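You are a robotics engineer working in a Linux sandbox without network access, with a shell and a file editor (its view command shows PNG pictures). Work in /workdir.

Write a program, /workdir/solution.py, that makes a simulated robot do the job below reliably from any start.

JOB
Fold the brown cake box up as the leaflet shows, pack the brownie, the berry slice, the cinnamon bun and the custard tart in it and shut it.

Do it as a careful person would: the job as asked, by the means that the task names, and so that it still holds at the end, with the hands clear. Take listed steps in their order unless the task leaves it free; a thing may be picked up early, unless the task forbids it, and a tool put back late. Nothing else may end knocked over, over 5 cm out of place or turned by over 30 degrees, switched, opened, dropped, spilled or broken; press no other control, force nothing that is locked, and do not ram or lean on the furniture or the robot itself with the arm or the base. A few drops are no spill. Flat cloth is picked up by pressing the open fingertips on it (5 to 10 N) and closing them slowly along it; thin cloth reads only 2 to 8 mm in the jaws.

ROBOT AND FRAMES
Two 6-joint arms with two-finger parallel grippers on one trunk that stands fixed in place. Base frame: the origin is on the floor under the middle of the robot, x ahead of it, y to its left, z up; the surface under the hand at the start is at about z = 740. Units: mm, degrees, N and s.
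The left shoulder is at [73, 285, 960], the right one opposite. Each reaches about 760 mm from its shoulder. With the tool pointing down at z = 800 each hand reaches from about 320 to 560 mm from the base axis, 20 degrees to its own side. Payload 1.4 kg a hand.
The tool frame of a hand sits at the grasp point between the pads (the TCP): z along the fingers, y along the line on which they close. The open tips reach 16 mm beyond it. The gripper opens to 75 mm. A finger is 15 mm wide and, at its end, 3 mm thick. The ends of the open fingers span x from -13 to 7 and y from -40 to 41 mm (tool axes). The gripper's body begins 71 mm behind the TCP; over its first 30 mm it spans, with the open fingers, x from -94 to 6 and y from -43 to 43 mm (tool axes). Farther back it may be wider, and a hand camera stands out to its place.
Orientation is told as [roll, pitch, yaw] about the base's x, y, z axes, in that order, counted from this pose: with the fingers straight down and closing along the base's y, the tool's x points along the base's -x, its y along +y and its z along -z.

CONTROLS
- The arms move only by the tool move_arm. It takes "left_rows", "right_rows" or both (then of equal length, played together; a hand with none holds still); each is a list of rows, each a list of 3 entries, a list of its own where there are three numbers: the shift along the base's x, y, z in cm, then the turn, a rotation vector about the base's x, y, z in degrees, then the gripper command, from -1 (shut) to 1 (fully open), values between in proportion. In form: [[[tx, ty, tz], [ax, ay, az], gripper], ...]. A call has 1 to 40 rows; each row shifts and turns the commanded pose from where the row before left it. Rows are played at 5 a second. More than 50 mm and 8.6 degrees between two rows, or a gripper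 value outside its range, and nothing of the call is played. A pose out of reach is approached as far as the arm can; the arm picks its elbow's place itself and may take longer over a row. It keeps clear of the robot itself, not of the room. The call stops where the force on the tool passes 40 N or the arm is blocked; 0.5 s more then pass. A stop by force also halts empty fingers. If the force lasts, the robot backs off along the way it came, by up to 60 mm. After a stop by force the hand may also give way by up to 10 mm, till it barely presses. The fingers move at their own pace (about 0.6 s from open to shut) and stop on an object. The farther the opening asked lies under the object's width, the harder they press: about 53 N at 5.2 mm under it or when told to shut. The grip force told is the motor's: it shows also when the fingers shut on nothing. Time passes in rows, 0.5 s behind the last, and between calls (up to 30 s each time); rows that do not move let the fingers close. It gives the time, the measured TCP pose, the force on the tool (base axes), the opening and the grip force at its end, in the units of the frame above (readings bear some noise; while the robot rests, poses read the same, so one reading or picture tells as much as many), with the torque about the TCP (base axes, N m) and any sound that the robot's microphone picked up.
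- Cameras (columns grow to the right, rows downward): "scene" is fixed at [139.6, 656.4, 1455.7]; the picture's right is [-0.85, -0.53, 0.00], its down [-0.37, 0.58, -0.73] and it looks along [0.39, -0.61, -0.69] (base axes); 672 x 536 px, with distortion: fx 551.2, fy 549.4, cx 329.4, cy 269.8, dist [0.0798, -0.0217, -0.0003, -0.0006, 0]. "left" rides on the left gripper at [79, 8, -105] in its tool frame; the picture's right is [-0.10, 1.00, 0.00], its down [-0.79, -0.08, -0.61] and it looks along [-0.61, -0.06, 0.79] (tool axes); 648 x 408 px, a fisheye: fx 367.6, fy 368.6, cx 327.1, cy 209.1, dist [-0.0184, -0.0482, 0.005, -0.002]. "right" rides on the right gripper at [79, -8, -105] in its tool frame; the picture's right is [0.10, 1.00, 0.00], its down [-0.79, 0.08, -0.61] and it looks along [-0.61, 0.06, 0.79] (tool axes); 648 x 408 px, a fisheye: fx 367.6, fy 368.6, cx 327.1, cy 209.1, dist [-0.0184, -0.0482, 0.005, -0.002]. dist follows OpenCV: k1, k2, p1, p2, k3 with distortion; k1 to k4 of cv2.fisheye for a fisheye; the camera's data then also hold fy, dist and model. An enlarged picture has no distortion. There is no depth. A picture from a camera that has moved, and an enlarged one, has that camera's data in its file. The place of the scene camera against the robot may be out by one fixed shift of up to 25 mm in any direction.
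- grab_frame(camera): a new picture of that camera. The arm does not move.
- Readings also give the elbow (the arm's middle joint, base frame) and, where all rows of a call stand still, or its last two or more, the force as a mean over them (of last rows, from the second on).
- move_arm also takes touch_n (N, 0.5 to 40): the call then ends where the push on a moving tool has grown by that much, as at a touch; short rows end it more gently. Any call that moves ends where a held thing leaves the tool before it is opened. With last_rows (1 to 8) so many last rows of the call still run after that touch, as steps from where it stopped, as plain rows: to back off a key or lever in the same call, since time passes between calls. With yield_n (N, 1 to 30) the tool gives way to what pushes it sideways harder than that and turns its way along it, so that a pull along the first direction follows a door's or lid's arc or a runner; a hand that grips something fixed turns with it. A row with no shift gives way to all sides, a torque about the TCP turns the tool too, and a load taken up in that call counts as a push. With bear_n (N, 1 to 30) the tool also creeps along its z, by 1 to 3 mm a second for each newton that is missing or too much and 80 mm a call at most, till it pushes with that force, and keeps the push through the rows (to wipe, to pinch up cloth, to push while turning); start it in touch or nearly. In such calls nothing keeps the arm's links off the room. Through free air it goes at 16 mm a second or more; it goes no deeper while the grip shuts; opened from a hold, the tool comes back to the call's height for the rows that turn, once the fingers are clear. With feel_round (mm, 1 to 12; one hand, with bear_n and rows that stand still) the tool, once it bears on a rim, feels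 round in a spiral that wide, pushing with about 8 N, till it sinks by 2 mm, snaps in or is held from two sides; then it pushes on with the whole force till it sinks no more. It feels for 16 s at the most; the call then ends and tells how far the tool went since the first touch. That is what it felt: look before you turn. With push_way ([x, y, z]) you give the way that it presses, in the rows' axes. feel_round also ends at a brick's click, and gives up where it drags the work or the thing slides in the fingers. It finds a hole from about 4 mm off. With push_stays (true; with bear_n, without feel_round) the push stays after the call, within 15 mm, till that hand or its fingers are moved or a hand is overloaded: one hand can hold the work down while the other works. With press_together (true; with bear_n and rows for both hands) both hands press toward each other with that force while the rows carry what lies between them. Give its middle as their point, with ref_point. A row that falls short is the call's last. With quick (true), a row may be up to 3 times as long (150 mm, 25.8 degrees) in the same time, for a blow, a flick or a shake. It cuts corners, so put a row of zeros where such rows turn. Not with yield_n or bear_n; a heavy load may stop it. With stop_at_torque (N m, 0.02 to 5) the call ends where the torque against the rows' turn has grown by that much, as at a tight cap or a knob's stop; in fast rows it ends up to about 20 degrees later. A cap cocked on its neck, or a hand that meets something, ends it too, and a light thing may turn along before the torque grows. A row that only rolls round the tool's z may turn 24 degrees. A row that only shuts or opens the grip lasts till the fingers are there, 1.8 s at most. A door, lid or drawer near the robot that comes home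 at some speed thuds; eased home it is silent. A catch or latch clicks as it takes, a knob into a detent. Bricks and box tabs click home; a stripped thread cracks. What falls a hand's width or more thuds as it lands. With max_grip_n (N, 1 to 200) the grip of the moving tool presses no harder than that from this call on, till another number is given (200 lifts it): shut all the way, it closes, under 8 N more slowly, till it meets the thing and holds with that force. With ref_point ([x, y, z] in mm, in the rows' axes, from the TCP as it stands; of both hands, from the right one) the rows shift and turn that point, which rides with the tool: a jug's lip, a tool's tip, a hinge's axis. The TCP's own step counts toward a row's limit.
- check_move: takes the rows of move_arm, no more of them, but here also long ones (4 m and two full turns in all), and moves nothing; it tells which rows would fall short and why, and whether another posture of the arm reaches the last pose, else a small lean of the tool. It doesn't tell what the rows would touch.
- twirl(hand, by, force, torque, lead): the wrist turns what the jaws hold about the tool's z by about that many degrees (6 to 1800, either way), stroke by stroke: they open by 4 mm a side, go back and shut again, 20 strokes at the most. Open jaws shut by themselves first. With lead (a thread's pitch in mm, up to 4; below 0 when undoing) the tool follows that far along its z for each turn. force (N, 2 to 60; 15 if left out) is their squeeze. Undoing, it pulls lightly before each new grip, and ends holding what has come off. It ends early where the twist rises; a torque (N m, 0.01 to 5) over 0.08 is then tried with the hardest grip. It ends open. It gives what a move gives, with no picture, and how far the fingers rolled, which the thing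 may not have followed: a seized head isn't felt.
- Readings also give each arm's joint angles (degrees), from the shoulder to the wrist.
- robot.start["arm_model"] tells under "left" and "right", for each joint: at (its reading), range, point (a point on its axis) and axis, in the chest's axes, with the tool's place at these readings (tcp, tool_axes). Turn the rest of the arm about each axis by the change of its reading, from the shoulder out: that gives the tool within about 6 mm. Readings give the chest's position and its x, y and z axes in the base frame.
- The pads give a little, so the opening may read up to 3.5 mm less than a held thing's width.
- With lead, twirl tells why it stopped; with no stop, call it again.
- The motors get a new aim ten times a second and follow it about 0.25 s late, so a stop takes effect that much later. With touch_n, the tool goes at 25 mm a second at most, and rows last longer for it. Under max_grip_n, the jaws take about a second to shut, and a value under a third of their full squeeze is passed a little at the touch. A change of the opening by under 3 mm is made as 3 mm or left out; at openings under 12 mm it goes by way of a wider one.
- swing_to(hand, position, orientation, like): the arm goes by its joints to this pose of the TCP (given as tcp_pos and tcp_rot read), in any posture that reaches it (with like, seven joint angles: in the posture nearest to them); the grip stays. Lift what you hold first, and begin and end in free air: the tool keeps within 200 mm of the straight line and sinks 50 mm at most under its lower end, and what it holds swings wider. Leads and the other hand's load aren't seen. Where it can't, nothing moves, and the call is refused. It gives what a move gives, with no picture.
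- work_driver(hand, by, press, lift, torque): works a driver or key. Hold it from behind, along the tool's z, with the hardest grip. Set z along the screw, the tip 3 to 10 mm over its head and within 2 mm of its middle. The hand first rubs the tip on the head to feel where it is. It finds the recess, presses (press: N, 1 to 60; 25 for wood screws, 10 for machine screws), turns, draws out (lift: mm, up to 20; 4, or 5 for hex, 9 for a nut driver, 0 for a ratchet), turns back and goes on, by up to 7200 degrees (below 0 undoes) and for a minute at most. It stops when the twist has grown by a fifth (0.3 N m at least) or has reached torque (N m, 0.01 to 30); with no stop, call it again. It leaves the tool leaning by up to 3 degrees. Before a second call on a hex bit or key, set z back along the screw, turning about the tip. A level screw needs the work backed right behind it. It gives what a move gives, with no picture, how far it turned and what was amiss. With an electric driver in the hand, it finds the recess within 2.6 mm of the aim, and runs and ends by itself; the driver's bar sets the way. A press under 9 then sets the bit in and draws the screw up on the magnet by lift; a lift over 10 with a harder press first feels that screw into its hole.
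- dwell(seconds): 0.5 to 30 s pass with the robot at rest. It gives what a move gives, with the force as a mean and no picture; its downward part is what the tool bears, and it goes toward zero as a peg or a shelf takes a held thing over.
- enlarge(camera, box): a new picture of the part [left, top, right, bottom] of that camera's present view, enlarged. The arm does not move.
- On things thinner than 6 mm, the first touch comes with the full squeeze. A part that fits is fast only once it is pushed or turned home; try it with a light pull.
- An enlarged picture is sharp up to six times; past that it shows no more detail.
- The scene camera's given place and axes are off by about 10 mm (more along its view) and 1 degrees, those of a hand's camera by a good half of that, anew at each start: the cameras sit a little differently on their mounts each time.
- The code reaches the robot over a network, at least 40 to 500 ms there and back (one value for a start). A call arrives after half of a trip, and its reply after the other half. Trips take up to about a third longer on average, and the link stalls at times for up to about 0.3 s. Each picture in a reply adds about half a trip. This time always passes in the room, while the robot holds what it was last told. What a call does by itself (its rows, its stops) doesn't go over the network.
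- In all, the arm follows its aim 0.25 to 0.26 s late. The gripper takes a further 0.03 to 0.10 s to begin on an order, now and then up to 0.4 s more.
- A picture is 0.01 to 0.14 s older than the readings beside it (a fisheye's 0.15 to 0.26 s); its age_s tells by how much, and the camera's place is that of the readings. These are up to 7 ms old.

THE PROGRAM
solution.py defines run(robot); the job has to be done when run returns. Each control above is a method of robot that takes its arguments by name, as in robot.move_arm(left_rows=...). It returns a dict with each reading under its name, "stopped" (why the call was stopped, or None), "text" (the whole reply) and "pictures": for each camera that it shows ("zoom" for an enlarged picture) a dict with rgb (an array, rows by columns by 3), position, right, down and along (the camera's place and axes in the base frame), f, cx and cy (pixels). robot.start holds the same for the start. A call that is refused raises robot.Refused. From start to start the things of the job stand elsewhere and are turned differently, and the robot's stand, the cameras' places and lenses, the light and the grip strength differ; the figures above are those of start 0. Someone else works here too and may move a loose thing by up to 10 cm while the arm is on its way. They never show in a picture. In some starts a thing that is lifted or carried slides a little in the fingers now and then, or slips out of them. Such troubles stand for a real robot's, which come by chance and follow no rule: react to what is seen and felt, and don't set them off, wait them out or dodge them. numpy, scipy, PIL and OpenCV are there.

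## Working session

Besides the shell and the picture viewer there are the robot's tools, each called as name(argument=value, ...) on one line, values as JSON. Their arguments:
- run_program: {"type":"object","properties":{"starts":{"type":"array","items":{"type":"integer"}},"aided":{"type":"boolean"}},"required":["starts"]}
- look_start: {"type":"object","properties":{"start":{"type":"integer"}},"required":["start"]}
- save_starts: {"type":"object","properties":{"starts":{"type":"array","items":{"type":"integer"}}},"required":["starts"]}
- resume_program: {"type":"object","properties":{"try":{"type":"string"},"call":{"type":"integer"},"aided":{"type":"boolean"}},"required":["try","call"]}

Start 0 reads:
clock: 0.0
left_tcp_pos: [272.4, 7.5, 979.3]
left_tcp_rot: [0.5, 0.1, -0.3]
left_ft_force: [-1.1, 0.4, -0.8]
left_moment: [-0.02, -0.01, 0.0]
left_width: 75.1
left_gripper_force: 0.0
left_joint angles: [48.9, 27.0, 0.0, 71.3, 82.2, 90.3, 48.6]
left_elbow: [152.0, 195.0, 1195.0]
right_tcp_pos: [296.9, -259.7, 997.2]
right_tcp_rot: [0.2, 0.0, -0.5]
right_ft_force: [0.3, 0.2, 0.7]
right_moment: [-0.02, 0.02, 0.04]
right_width: 75.1
right_gripper_force: 0.1
right_joint angles: [8.0, 2.5, 0.0, 98.1, 79.3, 89.8, 8.4]
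right_elbow: [91.0, -295.9, 1224.0]
chest position: [0.2, 0.1, 960.1]
chest axes: [[1.0, 0.0, 0.0], [0.0, 1.0, 0.0], [0.0, 0.0, 1.0]]
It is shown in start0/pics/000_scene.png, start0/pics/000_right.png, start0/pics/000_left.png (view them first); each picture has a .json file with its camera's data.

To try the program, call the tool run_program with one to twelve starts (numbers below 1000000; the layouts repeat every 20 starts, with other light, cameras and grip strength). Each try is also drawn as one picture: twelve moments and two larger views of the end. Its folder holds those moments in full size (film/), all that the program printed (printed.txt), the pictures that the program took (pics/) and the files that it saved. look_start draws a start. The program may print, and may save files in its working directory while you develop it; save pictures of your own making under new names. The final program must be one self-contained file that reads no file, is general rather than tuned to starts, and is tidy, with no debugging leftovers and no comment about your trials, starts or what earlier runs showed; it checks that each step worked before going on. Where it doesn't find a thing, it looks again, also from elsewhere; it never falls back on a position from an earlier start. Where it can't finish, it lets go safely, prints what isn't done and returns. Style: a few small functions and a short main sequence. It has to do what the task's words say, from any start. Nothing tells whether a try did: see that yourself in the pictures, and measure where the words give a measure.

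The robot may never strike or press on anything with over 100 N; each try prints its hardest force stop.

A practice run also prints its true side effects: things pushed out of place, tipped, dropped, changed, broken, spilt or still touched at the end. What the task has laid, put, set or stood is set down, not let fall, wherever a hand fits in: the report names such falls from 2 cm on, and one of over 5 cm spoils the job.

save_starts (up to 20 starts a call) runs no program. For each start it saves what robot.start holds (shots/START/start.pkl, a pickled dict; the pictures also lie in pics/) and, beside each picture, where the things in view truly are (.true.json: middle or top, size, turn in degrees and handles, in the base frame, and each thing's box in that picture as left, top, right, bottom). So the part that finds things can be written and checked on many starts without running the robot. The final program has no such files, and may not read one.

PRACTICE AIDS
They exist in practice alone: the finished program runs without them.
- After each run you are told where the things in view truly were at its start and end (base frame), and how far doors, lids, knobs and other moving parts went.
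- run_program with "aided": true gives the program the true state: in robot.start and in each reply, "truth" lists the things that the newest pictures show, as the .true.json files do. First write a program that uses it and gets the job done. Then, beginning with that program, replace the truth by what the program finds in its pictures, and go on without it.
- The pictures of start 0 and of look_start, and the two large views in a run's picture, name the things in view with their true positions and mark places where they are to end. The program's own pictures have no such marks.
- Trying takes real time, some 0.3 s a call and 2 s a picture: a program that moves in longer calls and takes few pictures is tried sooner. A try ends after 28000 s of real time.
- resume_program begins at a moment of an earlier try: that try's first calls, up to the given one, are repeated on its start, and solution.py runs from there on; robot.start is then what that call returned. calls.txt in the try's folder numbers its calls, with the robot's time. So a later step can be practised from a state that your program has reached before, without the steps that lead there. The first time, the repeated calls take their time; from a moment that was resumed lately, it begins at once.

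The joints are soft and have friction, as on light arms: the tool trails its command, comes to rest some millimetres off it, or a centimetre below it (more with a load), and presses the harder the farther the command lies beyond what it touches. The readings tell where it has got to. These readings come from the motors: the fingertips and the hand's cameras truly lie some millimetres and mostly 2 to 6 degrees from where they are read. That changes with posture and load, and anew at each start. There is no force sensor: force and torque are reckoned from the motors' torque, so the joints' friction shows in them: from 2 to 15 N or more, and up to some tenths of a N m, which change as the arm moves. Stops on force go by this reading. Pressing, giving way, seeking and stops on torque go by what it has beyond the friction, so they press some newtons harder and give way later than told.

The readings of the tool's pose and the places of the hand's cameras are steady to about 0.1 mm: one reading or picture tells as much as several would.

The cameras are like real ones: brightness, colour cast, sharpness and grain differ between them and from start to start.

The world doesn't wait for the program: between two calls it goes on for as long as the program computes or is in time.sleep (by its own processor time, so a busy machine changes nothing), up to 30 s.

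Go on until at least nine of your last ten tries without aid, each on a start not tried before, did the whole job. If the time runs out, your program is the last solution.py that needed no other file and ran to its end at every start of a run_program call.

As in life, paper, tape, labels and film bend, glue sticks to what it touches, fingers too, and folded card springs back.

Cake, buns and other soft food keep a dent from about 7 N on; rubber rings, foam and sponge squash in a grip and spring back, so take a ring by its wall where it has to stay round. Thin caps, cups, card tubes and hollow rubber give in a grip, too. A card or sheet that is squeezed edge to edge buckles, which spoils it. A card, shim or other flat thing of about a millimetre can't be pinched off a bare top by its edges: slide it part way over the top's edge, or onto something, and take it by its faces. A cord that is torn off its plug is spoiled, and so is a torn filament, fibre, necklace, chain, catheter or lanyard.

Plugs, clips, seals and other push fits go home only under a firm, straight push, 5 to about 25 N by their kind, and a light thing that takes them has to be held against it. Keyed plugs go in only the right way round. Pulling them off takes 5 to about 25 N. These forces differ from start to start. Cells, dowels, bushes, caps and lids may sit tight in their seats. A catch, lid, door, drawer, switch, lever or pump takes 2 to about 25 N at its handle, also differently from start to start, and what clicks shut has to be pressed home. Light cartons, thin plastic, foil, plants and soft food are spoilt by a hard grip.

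```bash
cd /workdir; ls -laR . | head -50; cat start0/pics/*.json; nproc; free -g; python3 -V; pip list 2>/dev/null
```

```text
.:
total 16
drwxr-xr-x  4 agent agent 4096 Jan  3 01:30 .
drwxr-xr-x 22 root  root  4096 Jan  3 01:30 ..
drwxr-xr-x  2 agent agent 4096 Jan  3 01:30 pics
drwxr-xr-x  3 agent agent 4096 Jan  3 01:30 start0

./pics:
total 8
drwxr-xr-x 2 agent agent 4096 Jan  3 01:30 .
drwxr-xr-x 4 agent agent 4096 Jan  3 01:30 ..

./start0:
total 12
drwxr-xr-x 3 agent agent 4096 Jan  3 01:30 .
drwxr-xr-x 4 agent agent 4096 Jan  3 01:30 ..
drwxr-xr-x 2 agent agent 4096 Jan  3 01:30 pics

./start0/pics:
total 1288
drwxr-xr-x 2 agent agent   4096 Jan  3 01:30 .
drwxr-xr-x 3 agent agent   4096 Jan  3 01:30 ..
-rw-r--r-- 1 agent agent    271 Jan  1  1970 000_left.json
-rw-r--r-- 1 agent agent 346673 Jan  1  1970 000_left.png
-rw-r--r-- 1 agent agent    272 Jan  1  1970 000_right.json
-rw-r--r-- 1 agent agent 363667 Jan  1  1970 000_right.png
-rw-r--r-- 1 agent agent    277 Jan  1  1970 000_scene.json
-rw-r--r-- 1 agent agent 583825 Jan  1  1970 000_scene.png
{"position": [193.0, 15.3, 1085.4], "right": [0.1034, 0.9946, 0.0085], "down": [0.7879, -0.0871, 0.6095], "along": [0.607, -0.0564, -0.7927], "f": 367.6, "cx": 327.1, "cy": 209.1, "fy": 368.6, "dist": [-0.0184, -0.0482, 0.005, -0.002], "model": "fisheye", "age_s": 0.246}{"position": [217.5, -266.8, 1101.8], "right": [-0.0883, 0.9961, 0.0044], "down": [0.7882, 0.0671, 0.6117], "along": [0.6091, 0.0574, -0.7911], "f": 367.6, "cx": 327.1, "cy": 209.1, "fy": 368.6, "dist": [-0.0184, -0.0482, 0.005, -0.002], "model": "fisheye", "age_s": 0.23}{"position": [139.6, 656.4, 1455.7], "right": [-0.8452, -0.5344, 0.0], "down": [-0.3675, 0.5813, -0.7259], "along": [0.3879, -0.6136, -0.6878], "f": 551.2, "cx": 329.4, "cy": 269.8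, "fy": 549.4, "dist": [0.0798, -0.0217, -0.0003, -0.0006, 0], "model": "radial", "age_s": 0.089}2
               total        used        free      shared  buff/cache   available
Mem:               3           0           3           0           0           3
Swap:              0           0           0
Python 3.13.15
```

View /workdir/start0/pics/000_scene.png

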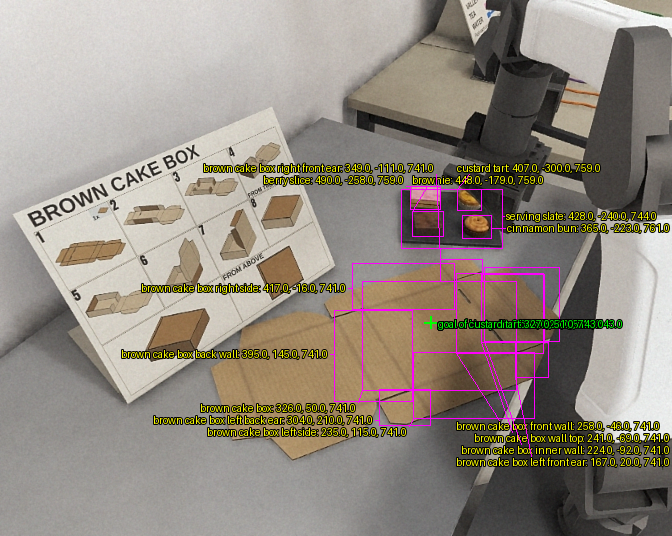

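View /workdir/start0/pics/000_right.png

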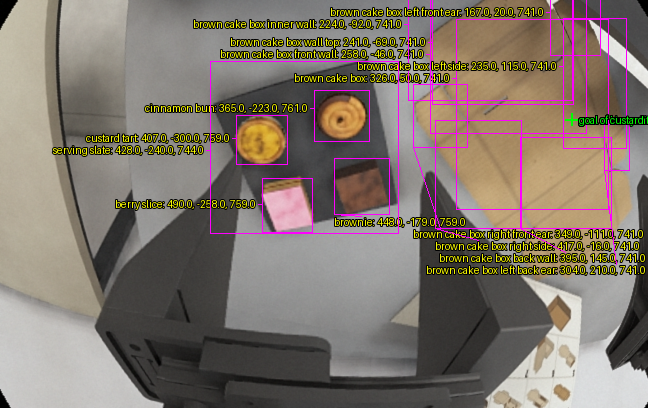

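View /workdir/start0/pics/000_left.png

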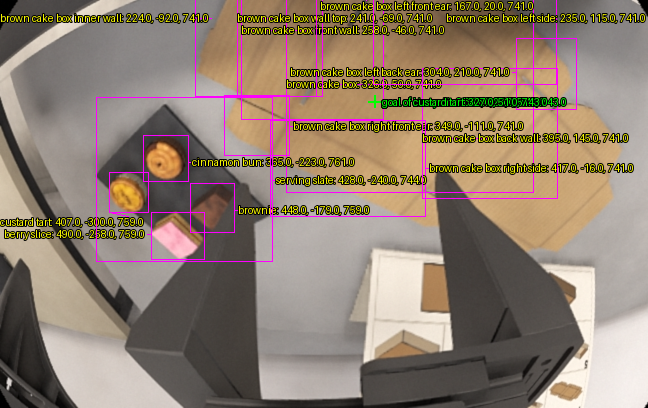

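save_starts(starts=[0,1,2,3,4,5,6,7,8,9,10,11,12,13,14,15,16,17,18,19])

```text
shots/0: start.pkl, pics/000_scene.true.json, pics/000_right.true.json, pics/000_left.true.json
shots/1: start.pkl, pics/000_scene.true.json, pics/000_right.true.json, pics/000_left.true.json
shots/2: start.pkl, pics/000_scene.true.json, pics/000_right.true.json, pics/000_left.true.json
shots/3: start.pkl, pics/000_scene.true.json, pics/000_right.true.json, pics/000_left.true.json
shots/4: start.pkl, pics/000_scene.true.json, pics/000_right.true.json, pics/000_left.true.json
shots/5: start.pkl, pics/000_scene.true.json, pics/000_right.true.json, pics/000_left.true.json
shots/6: start.pkl, pics/000_scene.true.json, pics/000_right.true.json, pics/000_left.true.json
shots/7: start.pkl, pics/000_scene.true.json, pics/000_right.true.json, pics/000_left.true.json
shots/8: start.pkl, pics/000_scene.true.json, pics/000_right.true.json, pics/000_left.true.json
shots/9: start.pkl, pics/000_scene.true.json, pics/000_right.true.json, pics/000_left.true.json
shots/10: start.pkl, pics/000_scene.true.json, pics/000_right.true.json, pics/000_left.true.json
shots/11: start.pkl, pics/000_scene.true.json, pics/000_right.true.json, pics/000_left.true.json
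shots/12: start.pkl, pics/000_scene.true.json, pics/000_right.true.json, pics/000_left.true.json
shots/13: start.pkl, pics/000_scene.true.json, pics/000_right.true.json, pics/000_left.true.json
shots/14: start.pkl, pics/000_scene.true.json, pics/000_right.true.json, pics/000_left.true.json
shots/15: start.pkl, pics/000_scene.true.json, pics/000_right.true.json, pics/000_left.true.json
shots/16: start.pkl, pics/000_scene.true.json, pics/000_right.true.json, pics/000_left.true.json
shots/17: start.pkl, pics/000_scene.true.json, pics/000_right.true.json, pics/000_left.true.json
shots/18: start.pkl, pics/000_scene.true.json, pics/000_right.true.json, pics/000_left.true.json
shots/19: start.pkl, pics/000_scene.true.json, pics/000_right.true.json, pics/000_left.true.json
```

```bash
cd /workdir; cat > solution.py <<'E'
def run(robot):
    print(robot.start.keys())
    print(robot.start['text'])
    print(robot.start.get('arm_model'))
    print(robot.start.get('truth'))
    for b in ([10,100,340,410],[20,180,140,290],[100,160,220,260],[170,130,290,230],[50,260,170,360],[130,210,250,310],[210,170,330,270],[130,280,250,380],[220,230,340,320],[200,240,570,470]):
        r=robot.enlarge(camera='scene',box=b)
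        print(r['text'])
E
python3 -c "import numpy, scipy, cv2, PIL; print(numpy.__version__, scipy.__version__, cv2.__version__)"; python3 -c "import matplotlib"; python3 -c "import mujoco"
```

```text
2.3.5 1.16.1 4.12.0Traceback (most recent call last):
  File "<string>", line 1, in <module>
    import matplotlib
ModuleNotFoundError: No module named 'matplotlib'
```

run_program(starts=[0], aided=true)

```text
start 0: the program ran to its end; ended at 2 s after 10 calls; force stops 0; side effects: none; picture: runs/002_start0/film.png
truly, at the start (base frame, mm): brown cake box middle [326.0, 50.0, 741.0], turned -36.0 degrees; brownie middle [448.0, -179.0, 759.0], turned -60.0 degrees; brown cake box inside top [327.0, 51.0, 743.0], turned -36.0 degrees; berry slice middle [490.0, -258.0, 759.0], turned -66.0 degrees; cinnamon bun middle [365.0, -223.0, 761.0], turned -43.0 degrees; custard tart middle [407.0, -300.0, 759.0], turned -63.0 degrees; brown cake box front wall middle [258.0, -46.0, 741.0], turned to -0.0 degrees (shut 90.0, open 0.0); brown cake box wall top middle [241.0, -69.0, 741.0], turned to -0.0 degrees (shut 90.0, open 0.0); brown cake box inner wall middle [224.0, -92.0, 741.0], turned to 0.0 degrees (shut 90.0, open 0.0); brown cake box left front ear middle [167.0, 20.0, 741.0], turned to -0.0 degrees (shut 90.0, open 0.0); brown cake box left side middle [235.0, 115.0, 741.0], turned to 0.0 degrees (shut 90.0, open 0.0); brown cake box right front ear middle [349.0, -111.0, 741.0], turned to -0.0 degrees (shut 90.0, open 0.0); brown cake box right side middle [417.0, -16.0, 741.0], turned to 0.0 degrees (shut 90.0, open 0.0); serving slate middle [428.0, -240.0, 744.0], turned -63.0 degrees; brown cake box back wall middle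 [395.0, 145.0, 741.0], turned to -0.0 degrees (shut 90.0, open 0.0); brown cake box left back ear middle [304.0, 210.0, 741.0], turned to 0.0 degrees (shut 90.0, open 0.0)
truly, at the end (base frame, mm): brown cake box middle [326.0, 50.0, 741.0], turned -36.0 degrees; brownie middle [448.0, -179.0, 759.0], turned -60.0 degrees; brown cake box inside top [327.0, 51.0, 743.0], turned -36.0 degrees; berry slice middle [490.0, -258.0, 759.0], turned -66.0 degrees; cinnamon bun middle [365.0, -223.0, 761.0], turned -43.0 degrees; custard tart middle [407.0, -300.0, 759.0], turned -63.0 degrees; brown cake box front wall middle [258.0, -46.0, 741.0], turned to -0.0 degrees (shut 90.0, open 0.0); brown cake box wall top middle [241.0, -69.0, 741.0], turned to -0.0 degrees (shut 90.0, open 0.0); brown cake box inner wall middle [224.0, -92.0, 741.0], turned to 0.0 degrees (shut 90.0, open 0.0); brown cake box left front ear middle [167.0, 20.0, 741.0], turned to -0.0 degrees (shut 90.0, open 0.0); brown cake box left side middle [235.0, 115.0, 741.0], turned to 0.0 degrees (shut 90.0, open 0.0); brown cake box right front ear middle [349.0, -111.0, 741.0], turned to -0.0 degrees (shut 90.0, open 0.0); brown cake box right side middle [417.0, -16.0, 741.0], turned to 0.0 degrees (shut 90.0, open 0.0); serving slate middle [428.0, -240.0, 744.0], turned -63.0 degrees; brown cake box back wall middle [395.0, 145.0, 741.0], turned to -0.0 degrees (shut 90.0, open 0.0); brown cake box left back ear middle [304.0, 210.0, 741.0], turned to 0.0 degrees (shut 90.0, open 0.0)
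truly, parts that move: brown cake box front wall turns from 90 (shut) to 0 (open) degrees: -0 at the start, -0 to -0 on the way, -0 at the end; brown cake box wall top turns from 90 (shut) to 0 (open) degrees: -0 at the start, -0 to -0 on the way, -0 at the end; brown cake box inner wall turns from 90 (shut) to 0 (open) degrees: 0 at the start, 0 to 0 on the way, 0 at the end; brown cake box left front ear turns from 90 (shut) to 0 (open) degrees: -0 at the start, -0 to -0 on the way, -0 at the end; brown cake box left side turns from 90 (shut) to 0 (open) degrees: 0 at the start, 0 to 0 on the way, 0 at the end; brown cake box right front ear turns from 90 (shut) to 0 (open) degrees: -0 at the start, -0 to -0 on the way, -0 at the end; brown cake box right side turns from 90 (shut) to 0 (open) degrees: 0 at the start, 0 to 0 on the way, 0 at the end; brown cake box back wall turns from 90 (shut) to 0 (open) degrees: -0 at the start, -0 to -0 on the way, -0 at the end
3.0, 'tilt': 0, 'foot_top_z': [748.0, 770.0]}, {'name': 'brown cake box front wall', 'centre': [258.0, -46.0, 741.0], 'moves': 'turns', 'axis': [-0.81, 0.58, 0.0], 'pivot': [273.0, -25.0, 741.0], 'now': -0.0, 'shut_open': [90.0, 0.0]}, {'name': 'brown cake box wall top', 'centre': [241.0, -69.0, 741.0], 'moves': 'turns', 'axis': [-0.81, 0.58, 0.0], 'pivot': [243.0, -66.0, 741.0], 'now': -0.0, 'shut_open': [90.0, 0.0]}, {'name': 'brown cake box inner wall', 'centre': [224.0, -92.0, 741.0], 'handles': [[214.0, -106.0, 741.0]], 'moves': 'turns', 'axis': [-0.81, 0.58, 0.0], 'pivot': [239.0, -72.0, 741.0], 'now': 0.0, 'shut_open': [90.0, 0.0]}, {'name': 'brown cake box left front ear', 'centre': [167.0, 20.0, 741.0], 'handles': [[162.0, -5.0, 741.0]], 'moves': 'turns', 'axis': [-0.81, 0.58, 0.0], 'pivot': [183.0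, 44.0, 741.0], 'now': -0.0, 'shut_open': [90.0, 0.0]}, {'name': 'brown cake box left side', 'centre': [235.0, 115.0, 741.0], 'moves': 'turns', 'axis': [0.58, 0.81, 0.0], 'pivot': [256.0, 100.0, 741.0], 'now': 0.0, 'shut_open': [90.0, 0.0]}, {'name': 'brown cake box right front ear', 'centre': [349.0, -111.0, 741.0], 'handles': [[332.0, -127.0, 741.0]], 'moves': 'turns', 'axis': [-0.81, 0.58, 0.0], 'pivot': [366.0, -88.0, 741.0], 'now': -0.0, 'shut_open': [90.0, 0.0]}, {'name': 'brown cake box right side', 'centre': [417.0, -16.0, 741.0], 'moves': 'turns', 'axis': [-0.58, -0.81, 0.0], 'pivot': [397.0, -1.0, 741.0], 'now': 0.0, 'shut_open': [90.0, 0.0]}, {'name': 'serving slate', 'centre': [428.0, -240.0, 744.0], 'size': [170.0, 190.0, 8.0], 'yaw': -63.0, 'tilt': 0, 'foot_top_z': [740.0, 748.0]}, {'name': 'brown cake box back wall', 'centre': [395.0, 145.0, 741.0], 'moves': 'turns', 'axis': [0.81, -0.58, 0.0], 'pivot': [380.0, 124.0, 741.0], 'now': -0.0, 'shut_open': [90.0, 0.0]}, {'name': 'brown cake box left back ear', 'centre': [304.0, 210.0, 741.0], 'handles': [[325.0, 222.0, 741.0]], 'moves': 'turns', 'axis': [0.81, -0.58, 0.0], 'pivot': [286.0, 187.0, 741.0], 'now': 0.0, 'shut_open': [90.0, 0.0]}]
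1.74 times; it has an f, cx and cy of its own
4.93 times; it has an f, cx and cy of its own
5.39 times; it has an f, cx and cy of its own
5.39 times; it has an f, cx and cy of its own
5.40 times; it has an f, cx and cy of its own
5.37 times; it has an f, cx and cy of its own
5.37 times; it has an f, cx and cy of its own
5.38 times; it has an f, cx and cy of its own
5.62 times; it has an f, cx and cy of its own
1.84 times; it has an f, cx and cy of its own
```

View /workdir/runs/002_start0/pics/001_zoom.png

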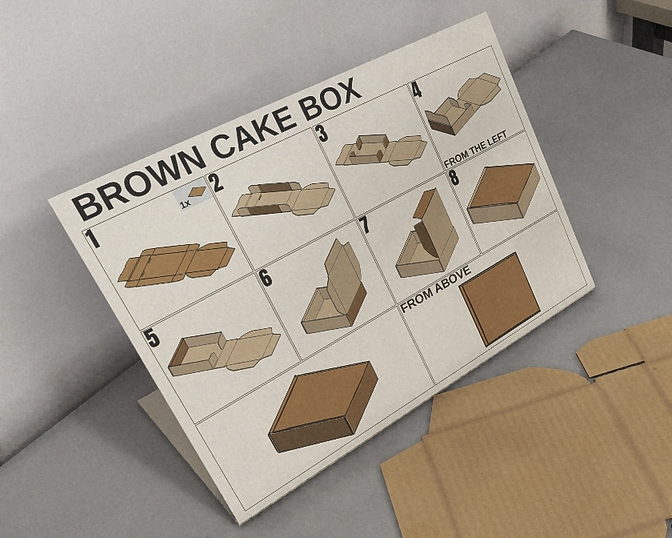

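View /workdir/runs/002_start0/pics/010_zoom.png

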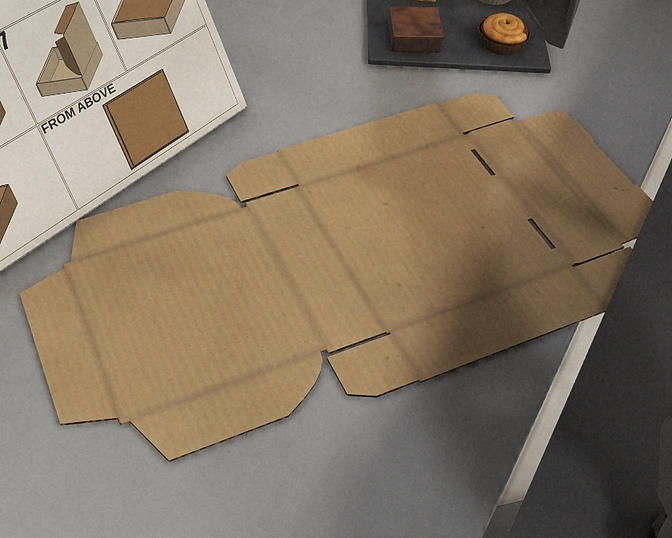

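```bash
cd /workdir; mkdir -p tmp; python3 -c "
from PIL import Image
ims=[Image.open(f'runs/002_start0/pics/{i:03d}_zoom.png') for i in range(2,10)]
print([i.size for i in ims])
for k in range(2):
    W=Image.new('RGB',(1300,1200),'white')
    for j,i in enumerate(ims[4*k:4*k+4]): W.paste(i,((j%2)*650,(j//2)*600))
    W.save(f'tmp/leaf{k}.png')
"
```

```text
[(672, 538), (672, 538), (672, 538), (672, 538), (672, 538), (672, 538), (672, 538), (672, 538)]
```

View /workdir/tmp/leaf0.png

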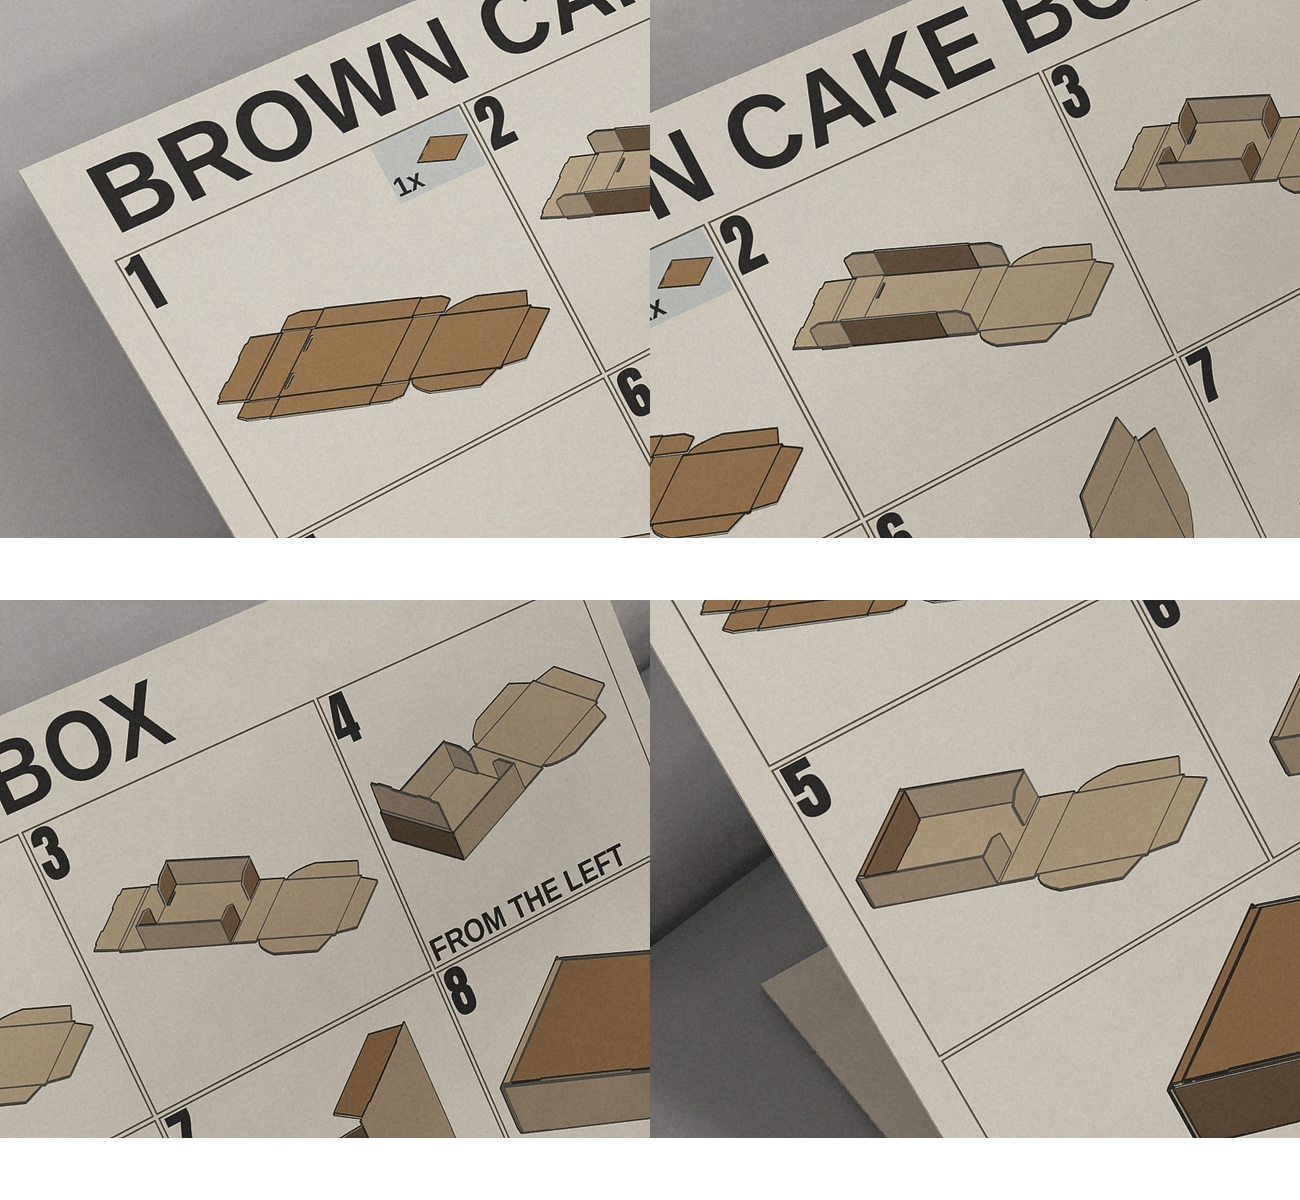

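View /workdir/tmp/leaf1.png

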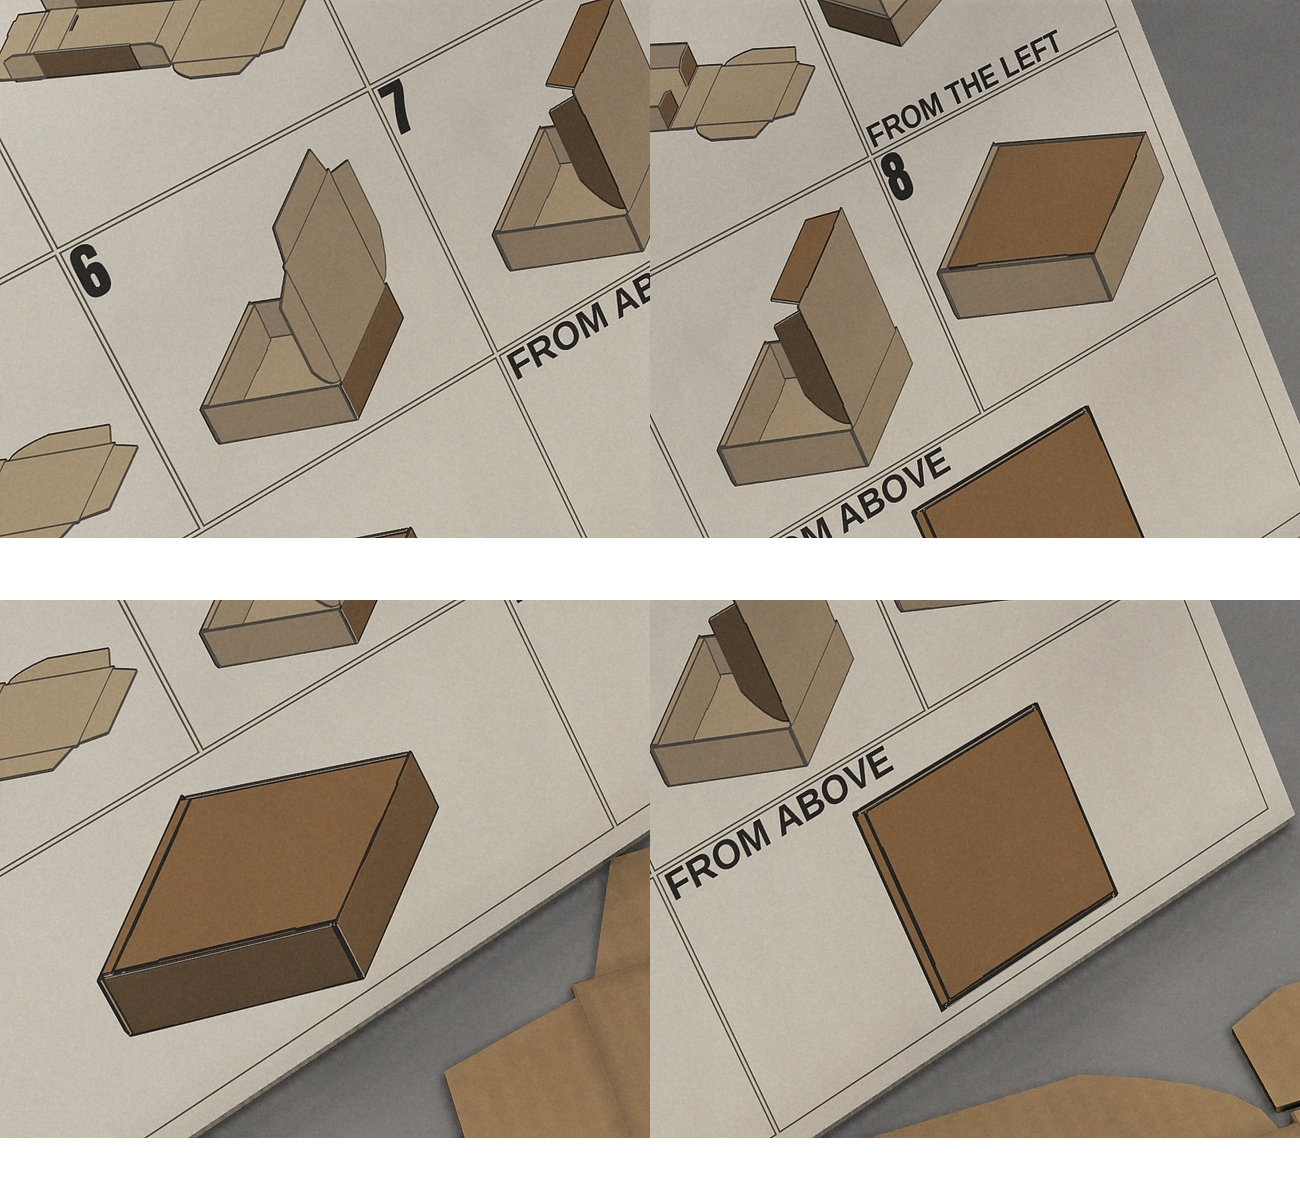

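```bash
cd /workdir; python3 -c "
from PIL import Image
import pickle,json
for k in range(2):
    W=Image.new('RGB',(4*500,3*400),'white')
    for j in range(10):
        s=pickle.load(open(f'shots/{k*10+j}/start.pkl','rb'))
        W.paste(Image.fromarray(s['pictures']['scene']['rgb']).resize((500,400)),((j%4)*500,(j//4)*400))
    W.save(f'tmp/all{k}.png')
for i in range(20):
    s=pickle.load(open(f'shots/{i}/start.pkl','rb'))
    t=json.load(open(f'shots/{i}/pics/000_scene.true.json'))
    if i==0: print(t if not isinstance(t,list) else t[0])
    th=t if isinstance(t,list) else t['things']
    print(i,s['pictures']['scene']['position'],s['left_tcp_pos'],s['right_tcp_pos'],s['chest position'])
    for x in th:
        if 'size' in x: print('    ',x['name'],x.get('centre',x.get('top')),x['size'],x['yaw'])
    print('    ',[x['name'][15:] for x in th if 'size' not in x])
"
```

```text
{'time_s': 0.0, 'things': [{'name': 'brown cake box', 'centre': [326.0, 50.0, 741.0], 'size': [173.0, 183.0, 3.0], 'yaw': -36.0, 'tilt': 0, 'foot_top_z': [740.0, 743.0], 'box': [362, 281, 516, 390]}, {'name': 'brownie', 'centre': [448.0, -179.0, 759.0], 'size': [52.0, 52.0, 22.0], 'yaw': -60.0, 'tilt': 0, 'foot_top_z': [748.0, 770.0], 'box': [412, 211, 443, 236]}, {'name': 'brown cake box inside', 'top': [327.0, 51.0, 743.0], 'size': [146.0, 146.0], 'yaw': -36.0}, {'name': 'berry slice', 'centre': [490.0, -258.0, 759.0], 'size': [46.0, 58.0, 22.0], 'yaw': -66.0, 'tilt': 0, 'foot_top_z': [748.0, 770.0], 'box': [410, 186, 440, 209]}, {'name': 'cinnamon bun', 'centre': [365.0, -223.0, 761.0], 'size': [54.0, 54.0, 27.0], 'yaw': -43.0, 'tilt': 0, 'foot_top_z': [748.0, 775.0], 'box': [462, 215, 491, 238]}, {'name': 'custard tart', 'centre': [407.0, -300.0, 759.0], 'size': [54.0, 54.0, 22.0], 'yaw':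 -63.0, 'tilt': 0, 'foot_top_z': [748.0, 770.0], 'box': [457, 189, 481, 210]}, {'name': 'brown cake box front wall', 'centre': [258.0, -46.0, 741.0], 'moves': 'turns', 'axis': [-0.81, 0.58, 0.0], 'pivot': [273.0, -25.0, 741.0], 'now': -0.0, 'shut_open': [90.0, 0.0], 'box': [456, 273, 543, 353]}, {'name': 'brown cake box wall top', 'centre': [241.0, -69.0, 741.0], 'moves': 'turns', 'axis': [-0.81, 0.58, 0.0], 'pivot': [243.0, -66.0, 741.0], 'now': -0.0, 'shut_open': [90.0, 0.0], 'box': [481, 274, 544, 342]}, {'name': 'brown cake box inner wall', 'centre': [224.0, -92.0, 741.0], 'handles': [[214.0, -106.0, 741.0]], 'moves': 'turns', 'axis': [-0.81, 0.58, 0.0], 'pivot': [239.0, -72.0, 741.0], 'now': 0.0, 'shut_open': [90.0, 0.0], 'box': [484, 267, 559, 341]}, {'name': 'brown cake box left front ear', 'centre': [167.0, 20.0, 741.0], 'handles': [[162.0, -5.0, 741.0]], 'moves': 'turns', 'axis': [-0.81, 0.58, 0.0], 'pivot': [183.0, 44.0, 741.0], 'now': -0.0, 'shut_open': [90.0, 0.0], 'box': [515, 342, 548, 377]}, {'name': 'brown cake box left side', 'centre': [235.0, 115.0, 741.0], 'moves': 'turns', 'axis': [0.58, 0.81, 0.0], 'pivot': [256.0, 100.0, 741.0], 'now': 0.0, 'shut_open': [90.0, 0.0], 'box': [413, 352, 534, 418]}, {'name': 'brown cake box right front ear', 'centre': [349.0, -111.0, 741.0], 'handles': [[332.0, -127.0, 741.0]], 'moves': 'turns', 'axis': [-0.81, 0.58, 0.0], 'pivot': [366.0, -88.0, 741.0], 'now': -0.0, 'shut_open': [90.0, 0.0], 'box': [440, 259, 482, 281]}, {'name': 'brown cake box right side', 'centre': [417.0, -16.0, 741.0], 'moves': 'turns', 'axis': [-0.58, -0.81, 0.0], 'pivot': [397.0, -1.0, 741.0], 'now': 0.0, 'shut_open': [90.0, 0.0], 'box': [352, 263, 454, 309]}, {'name': 'serving slate', 'centre': [428.0, -240.0, 744.0], 'size': [170.0, 190.0, 8.0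], 'yaw': -63.0, 'tilt': 0, 'foot_top_z': [740.0, 748.0], 'box': [401, 189, 502, 248]}, {'name': 'brown cake box back wall', 'centre': [395.0, 145.0, 741.0], 'moves': 'turns', 'axis': [0.81, -0.58, 0.0], 'pivot': [380.0, 124.0, 741.0], 'now': -0.0, 'shut_open': [90.0, 0.0], 'box': [334, 310, 412, 401]}, {'name': 'brown cake box left back ear', 'centre': [304.0, 210.0, 741.0], 'handles': [[325.0, 222.0, 741.0]], 'moves': 'turns', 'axis': [0.81, -0.58, 0.0], 'pivot': [286.0, 187.0, 741.0], 'now': 0.0, 'shut_open': [90.0, 0.0], 'box': [379, 389, 430, 425]}]}
0 [ 139.6  656.4 1455.7] [272.4, 7.5, 979.3] [296.9, -259.7, 997.2] [0.2, 0.1, 960.1]
     brown cake box [326.0, 50.0, 741.0] [173.0, 183.0, 3.0] -36.0
     brownie [448.0, -179.0, 759.0] [52.0, 52.0, 22.0] -60.0
     brown cake box inside [327.0, 51.0, 743.0] [146.0, 146.0] -36.0
     berry slice [490.0, -258.0, 759.0] [46.0, 58.0, 22.0] -66.0
     cinnamon bun [365.0, -223.0, 761.0] [54.0, 54.0, 27.0] -43.0
     custard tart [407.0, -300.0, 759.0] [54.0, 54.0, 22.0] -63.0
     serving slate [428.0, -240.0, 744.0] [170.0, 190.0, 8.0] -63.0
     ['front wall', 'wall top', 'inner wall', 'left front ear', 'left side', 'right front ear', 'right side', 'back wall', 'left back ear']
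1 [   32.1 -1187.3  1856.2] [323.4, 83.6, 952.0] [309.3, -244.9, 1022.0] [-0.0, 0.1, 959.9]
     brown cake box [342.0, 42.0, 741.0] [173.0, 183.0, 3.0] 4.0
     brownie [450.0, -200.0, 759.0] [52.0, 52.0, 22.0] 31.0
     brown cake box inside [342.0, 44.0, 743.0] [146.0, 146.0] 4.0
     berry slice [529.0, -158.0, 759.0] [46.0, 58.0, 22.0] 25.0
     cinnamon bun [495.0, -283.0, 761.0] [54.0, 54.0, 27.0] 48.0
     custard tart [572.0, -240.0, 759.0] [54.0, 54.0, 22.0] 28.0
     ['back wall', 'left side', 'left back ear', 'right side', 'right back ear', 'front wall', 'lid', 'left front ear', 'wall top', 'right front ear']
2 [ 500. -822. 1420.] [315.5, 109.2, 951.9] [243.2, -481.5, 1006.1] [-0.2, -0.1, 960.0]
     brown cake box [469.0, 113.0, 741.0] [173.0, 183.0, 3.0] 15.0
     brownie [667.0, -244.0, 759.0] [52.0, 52.0, 22.0] 168.0
     brown cake box inside [469.0, 115.0, 743.0] [146.0, 146.0] 15.0
     berry slice [581.0, -222.0, 759.0] [46.0, 58.0, 22.0] 162.0
     cinnamon bun [690.0, -153.0, 761.0] [54.0, 54.0, 27.0] -175.0
     custard tart [604.0, -132.0, 759.0] [54.0, 54.0, 22.0] 165.0
     ['left side', 'left back ear', 'left front ear', 'back wall', 'left lid wing', 'front wall', 'wall top', 'lid', 'inner wall', 'right side']
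3 [ 187.6  589.8 1483.4] [269.2, -51.3, 952.0] [278.0, -338.4, 951.4] [-0.0, -0.0, 960.2]
     brown cake box [283.0, -35.0, 741.0] [173.0, 183.0, 3.0] -13.0
     brownie [447.0, -247.0, 759.0] [52.0, 52.0, 22.0] -48.0
     brown cake box inside [284.0, -34.0, 743.0] [146.0, 146.0] -13.0
     berry slice [503.0, -316.0, 759.0] [46.0, 58.0, 22.0] -54.0
     cinnamon bun [374.0, -307.0, 761.0] [54.0, 54.0, 27.0] -31.0
     custard tart [430.0, -374.0, 759.0] [54.0, 54.0, 22.0] -51.0
     serving slate [439.0, -311.0, 744.0] [170.0, 190.0, 8.0] -51.0
     ['left side', 'front wall', 'right side', 'back wall', 'wall top', 'inner wall', 'left front ear', 'right front ear', 'left back ear']
4 [  77.4  839.  1390.1] [318.4, 94.8, 952.4] [301.3, -143.0, 973.1] [0.0, -0.2, 960.1]
     brown cake box [300.0, 149.0, 741.0] [173.0, 183.0, 3.0] 22.0
     brownie [419.0, -92.0, 759.0] [52.0, 52.0, 22.0] -3.0
     brown cake box inside [299.0, 151.0, 743.0] [146.0, 146.0] 22.0
     berry slice [508.0, -101.0, 759.0] [46.0, 58.0, 22.0] -9.0
     cinnamon bun [410.0, -186.0, 761.0] [54.0, 54.0, 27.0] 14.0
     custard tart [498.0, -193.0, 759.0] [54.0, 54.0, 22.0] -6.0
     serving slate [459.0, -143.0, 744.0] [170.0, 190.0, 8.0] -6.0
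     ['front wall', 'wall top', 'inner wall', 'left front ear', 'left side', 'right front ear', 'right side', 'back wall', 'left back ear']
5 [-404.9 1800.2 2056.5] [348.1, 186.0, 951.7] [341.5, -508.2, 952.2] [0.1, 0.2, 959.9]
     brown cake box [423.0, 240.0, 741.0] [173.0, 183.0, 3.0] 2.0
     brownie [516.0, -66.0, 759.0] [52.0, 52.0, 22.0] -34.0
     brown cake box inside [423.0, 242.0, 743.0] [146.0, 146.0] 2.0
     berry slice [587.0, -119.0, 759.0] [46.0, 58.0, 22.0] -40.0
     cinnamon bun [459.0, -141.0, 761.0] [54.0, 54.0, 27.0] -17.0
     custard tart [530.0, -193.0, 759.0] [54.0, 54.0, 22.0] -37.0
     ['left side', 'left front ear', 'front wall', 'wall top', 'inner wall', 'left back ear', 'back wall', 'right side', 'right front ear', 'right back ear']
6 [-173.9 1454.2 1841.7] [339.1, 204.0, 952.7] [319.1, -98.0, 979.3] [-0.1, -0.2, 960.2]
     brown cake box [374.0, 293.0, 741.0] [173.0, 183.0, 3.0] -22.0
     brownie [354.0, -113.0, 759.0] [52.0, 52.0, 22.0] 72.0
     brown cake box inside [375.0, 295.0, 743.0] [146.0, 146.0] -22.0
     berry slice [384.0, -29.0, 759.0] [46.0, 58.0, 22.0] 66.0
     cinnamon bun [442.0, -145.0, 761.0] [54.0, 54.0, 27.0] 89.0
     custard tart [471.0, -63.0, 759.0] [54.0, 54.0, 22.0] 69.0
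     serving slate [413.0, -87.0, 744.0] [170.0, 190.0, 8.0] 69.0
     ['front wall', 'wall top', 'inner wall', 'right front ear', 'left front ear', 'right side', 'left side', 'back wall', 'right back ear']
7 [ 342.1  643.8 1497.1] [272.8, 21.4, 952.1] [256.8, -591.2, 952.6] [-0.2, 0.0, 959.9]
     brown cake box [458.0, 45.0, 741.0] [173.0, 183.0, 3.0] -2.0
     brownie [534.0, -316.0, 759.0] [52.0, 52.0, 22.0] -176.0
     brown cake box inside [458.0, 47.0, 743.0] [146.0, 146.0] -2.0
     berry slice [445.0, -317.0, 759.0] [46.0, 58.0, 22.0] 178.0
     cinnamon bun [533.0, -222.0, 761.0] [54.0, 54.0, 27.0] -159.0
     custard tart [445.0, -224.0, 759.0] [54.0, 54.0, 22.0] -179.0
     ['left side', 'left front ear', 'left back ear', 'front wall', 'wall top', 'back wall', 'inner wall', 'left lid wing', 'right side', 'right front ear']
8 [  38.1  842.1 1404.4] [259.3, 85.4, 996.5] [245.2, -479.6, 1024.4] [-0.0, 0.0, 960.1]
     brown cake box [421.0, 246.0, 741.0] [173.0, 183.0, 3.0] -10.0
     brownie [485.0, -137.0, 759.0] [52.0, 52.0, 22.0] -7.0
     brown cake box inside [421.0, 247.0, 743.0] [146.0, 146.0] -10.0
     berry slice [573.0, -152.0, 759.0] [46.0, 58.0, 22.0] -13.0
     cinnamon bun [469.0, -230.0, 761.0] [54.0, 54.0, 27.0] 10.0
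     custard tart [556.0, -244.0, 759.0] [54.0, 54.0, 22.0] -10.0
     ['left front ear', 'inner wall', 'wall top', 'front wall', 'left side', 'right front ear', 'left back ear', 'right side', 'back wall']
9 [ -13.   832.8 1372.4] [321.8, 88.7, 953.1] [297.6, -257.5, 952.8] [0.1, 0.2, 959.9]
     brown cake box [364.0, 199.0, 741.0] [173.0, 183.0, 3.0] 18.0
     brownie [397.0, -235.0, 759.0] [52.0, 52.0, 22.0] -59.0
     brown cake box inside [363.0, 201.0, 743.0] [146.0, 146.0] 18.0
     berry slice [439.0, -313.0, 759.0] [46.0, 58.0, 22.0] -65.0
     cinnamon bun [314.0, -279.0, 761.0] [54.0, 54.0, 27.0] -42.0
     custard tart [356.0, -356.0, 759.0] [54.0, 54.0, 22.0] -62.0
     serving slate [377.0, -296.0, 744.0] [170.0, 190.0, 8.0] -62.0
     ['left front ear', 'front wall', 'wall top', 'left side', 'inner wall', 'right front ear', 'right side', 'left back ear', 'back wall']
10 [ -39.6  924.9 1766.7] [270.3, 35.2, 978.9] [277.7, -573.3, 952.4] [0.1, -0.0, 960.0]
     brown cake box [368.0, 164.0, 741.0] [173.0, 183.0, 3.0] 2.0
     brownie [612.0, -214.0, 759.0] [52.0, 52.0, 22.0] -116.0
     brown cake box inside [368.0, 166.0, 743.0] [146.0, 146.0] 2.0
     berry slice [570.0, -293.0, 759.0] [46.0, 58.0, 22.0] -122.0
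     cinnamon bun [529.0, -170.0, 761.0] [54.0, 54.0, 27.0] -99.0
     custard tart [488.0, -248.0, 759.0] [54.0, 54.0, 22.0] -119.0
     ['left front ear', 'front wall', 'wall top', 'inner wall', 'left side', 'right front ear', 'left back ear', 'right side', 'back wall', 'right back ear']
11 [  94.5 -660.3 1340.4] [326.8, 68.8, 952.0] [311.1, -242.8, 988.8] [0.1, -0.0, 959.9]
     brown cake box [282.0, 141.0, 741.0] [173.0, 183.0, 3.0] -10.0
     brownie [297.0, -278.0, 759.0] [52.0, 52.0, 22.0] 138.0
     brown cake box inside [282.0, 143.0, 743.0] [146.0, 146.0] -10.0
     berry slice [234.0, -215.0, 759.0] [46.0, 58.0, 22.0] 132.0
     cinnamon bun [363.0, -211.0, 761.0] [54.0, 54.0, 27.0] 155.0
     custard tart [300.0, -150.0, 759.0] [54.0, 54.0, 22.0] 135.0
     serving slate [298.0, -213.0, 744.0] [170.0, 190.0, 8.0] 135.0
     ['front wall', 'right front ear', 'right side', 'wall top', 'inner wall', 'left front ear', 'left side', 'back wall', 'right back ear']
12 [  -5.4  756.1 1343.3] [260.1, 80.5, 1019.8] [379.9, -175.1, 953.1] [-0.0, -0.1, 959.9]
     brown cake box [398.0, 190.0, 741.0] [173.0, 183.0, 3.0] -8.0
     brownie [411.0, -222.0, 759.0] [52.0, 52.0, 22.0] 86.0
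     brown cake box inside [398.0, 192.0, 743.0] [146.0, 146.0] -8.0
     berry slice [421.0, -134.0, 759.0] [46.0, 58.0, 22.0] 80.0
     cinnamon bun [505.0, -232.0, 761.0] [54.0, 54.0, 27.0] 103.0
     custard tart [513.0, -145.0, 759.0] [54.0, 54.0, 22.0] 83.0
     serving slate [462.0, -183.0, 744.0] [170.0, 190.0, 8.0] 83.0
     ['left front ear', 'inner wall', 'front wall', 'wall top', 'left side', 'right front ear', 'left back ear', 'right side', 'back wall']
13 [ 164.8  897.5 1433.3] [312.6, 115.9, 982.4] [258.8, -466.6, 998.4] [-0.1, -0.0, 959.9]
     brown cake box [431.0, 239.0, 741.0] [173.0, 183.0, 3.0] 26.0
     brownie [615.0, -184.0, 759.0] [52.0, 52.0, 22.0] 179.0
     brown cake box inside [430.0, 240.0, 743.0] [146.0, 146.0] 26.0
     berry slice [526.0, -178.0, 759.0] [46.0, 58.0, 22.0] 173.0
     cinnamon bun [621.0, -90.0, 761.0] [54.0, 54.0, 27.0] -164.0
     custard tart [533.0, -86.0, 759.0] [54.0, 54.0, 22.0] 176.0
     ['left front ear', 'left side', 'front wall', 'wall top', 'left back ear', 'inner wall', 'back wall', 'right front ear', 'right side', 'left lid wing']
14 [   9.8  640.3 1517.8] [268.7, 45.4, 989.8] [298.7, -312.6, 1005.2] [0.0, -0.1, 959.9]
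     brown cake box [407.0, 114.0, 741.0] [173.0, 183.0, 3.0] 32.0
     brownie [585.0, -319.0, 759.0] [52.0, 52.0, 22.0] 25.0
     brown cake box inside [406.0, 115.0, 743.0] [146.0, 146.0] 32.0
     berry slice [667.0, -284.0, 759.0] [46.0, 58.0, 22.0] 19.0
     cinnamon bun [622.0, -405.0, 761.0] [54.0, 54.0, 27.0] 42.0
     custard tart [703.0, -370.0, 759.0] [54.0, 54.0, 22.0] 22.0
     ['left side', 'left back ear', 'left front ear', 'back wall', 'front wall', 'wall top', 'left lid wing', 'inner wall', 'lid', 'right side']
15 [ 283.2  762.1 1536.3] [307.1, 134.8, 982.2] [254.9, -470.3, 997.4] [0.1, -0.0, 960.1]
     brown cake box [407.0, 178.0, 741.0] [173.0, 183.0, 3.0] 9.0
     brownie [573.0, -217.0, 759.0] [52.0, 52.0, 22.0] 178.0
     brown cake box inside [407.0, 180.0, 743.0] [146.0, 146.0] 9.0
     berry slice [484.0, -211.0, 759.0] [46.0, 58.0, 22.0] 172.0
     cinnamon bun [579.0, -123.0, 761.0] [54.0, 54.0, 27.0] -165.0
     custard tart [492.0, -118.0, 759.0] [54.0, 54.0, 22.0] 175.0
     ['left side', 'left front ear', 'left back ear', 'front wall', 'wall top', 'back wall', 'inner wall', 'right side', 'right front ear', 'left lid wing']
16 [ 186.6  751.1 1446. ] [274.1, -7.4, 953.0] [306.5, -324.5, 979.8] [0.2, 0.0, 960.0]
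     brown cake box [338.0, 130.0, 741.0] [173.0, 183.0, 3.0] -20.0
     brownie [301.0, -254.0, 759.0] [52.0, 52.0, 22.0] 14.0
     brown cake box inside [339.0, 131.0, 743.0] [146.0, 146.0] -20.0
     berry slice [388.0, -236.0, 759.0] [46.0, 58.0, 22.0] 8.0
     cinnamon bun [320.0, -346.0, 761.0] [54.0, 54.0, 27.0] 31.0
     custard tart [406.0, -327.0, 759.0] [54.0, 54.0, 22.0] 11.0
     serving slate [354.0, -290.0, 744.0] [170.0, 190.0, 8.0] 11.0
     ['wall top', 'inner wall', 'front wall', 'left front ear', 'right front ear', 'left side', 'right side', 'back wall', 'left back ear']
17 [ 371.4  908.3 1463.3] [350.5, 181.1, 953.2] [282.9, -433.9, 952.2] [0.2, -0.0, 960.0]
     brown cake box [431.0, 277.0, 741.0] [173.0, 183.0, 3.0] -25.0
     brownie [533.0, -55.0, 759.0] [52.0, 52.0, 22.0] -95.0
     brown cake box inside [432.0, 279.0, 743.0] [146.0, 146.0] -25.0
     berry slice [521.0, -144.0, 759.0] [46.0, 58.0, 22.0] -101.0
     cinnamon bun [440.0, -43.0, 761.0] [54.0, 54.0, 27.0] -78.0
     custard tart [429.0, -130.0, 759.0] [54.0, 54.0, 22.0] -98.0
     ['front wall', 'wall top', 'inner wall', 'left front ear', 'left side', 'right front ear', 'right side', 'back wall', 'left back ear', 'right back ear']
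18 [ 294.4  794.4 1612.5] [306.7, 130.8, 1011.5] [332.2, -518.0, 953.9] [0.0, -0.1, 960.1]
     brown cake box [376.0, 256.0, 741.0] [173.0, 183.0, 3.0] 8.0
     brownie [597.0, -202.0, 759.0] [52.0, 52.0, 22.0] -157.0
     brown cake box inside [376.0, 258.0, 743.0] [146.0, 146.0] 8.0
     berry slice [513.0, -233.0, 759.0] [46.0, 58.0, 22.0] -163.0
     cinnamon bun [564.0, -114.0, 761.0] [54.0, 54.0, 27.0] -140.0
     custard tart [482.0, -145.0, 759.0] [54.0, 54.0, 22.0] -160.0
     ['left front ear', 'front wall', 'wall top', 'inner wall', 'left side', 'right front ear', 'right side', 'left back ear', 'back wall', 'right back ear']
19 [  90.5  820.7 1361.4] [260.4, 81.7, 1016.6] [286.5, -170.1, 991.7] [-0.1, -0.0, 960.0]
     brown cake box [423.0, 152.0, 741.0] [173.0, 183.0, 3.0] 28.0
     brownie [651.0, -125.0, 759.0] [52.0, 52.0, 22.0] -81.0
     brown cake box inside [422.0, 153.0, 743.0] [146.0, 146.0] 28.0
     berry slice [662.0, -214.0, 759.0] [46.0, 58.0, 22.0] -87.0
     cinnamon bun [558.0, -136.0, 761.0] [54.0, 54.0, 27.0] -64.0
     custard tart [569.0, -224.0, 759.0] [54.0, 54.0, 22.0] -84.0
     ['left side', 'left back ear', 'left front ear', 'back wall', 'front wall', 'left lid wing', 'wall top', 'inner wall', 'lid', 'right side']
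```

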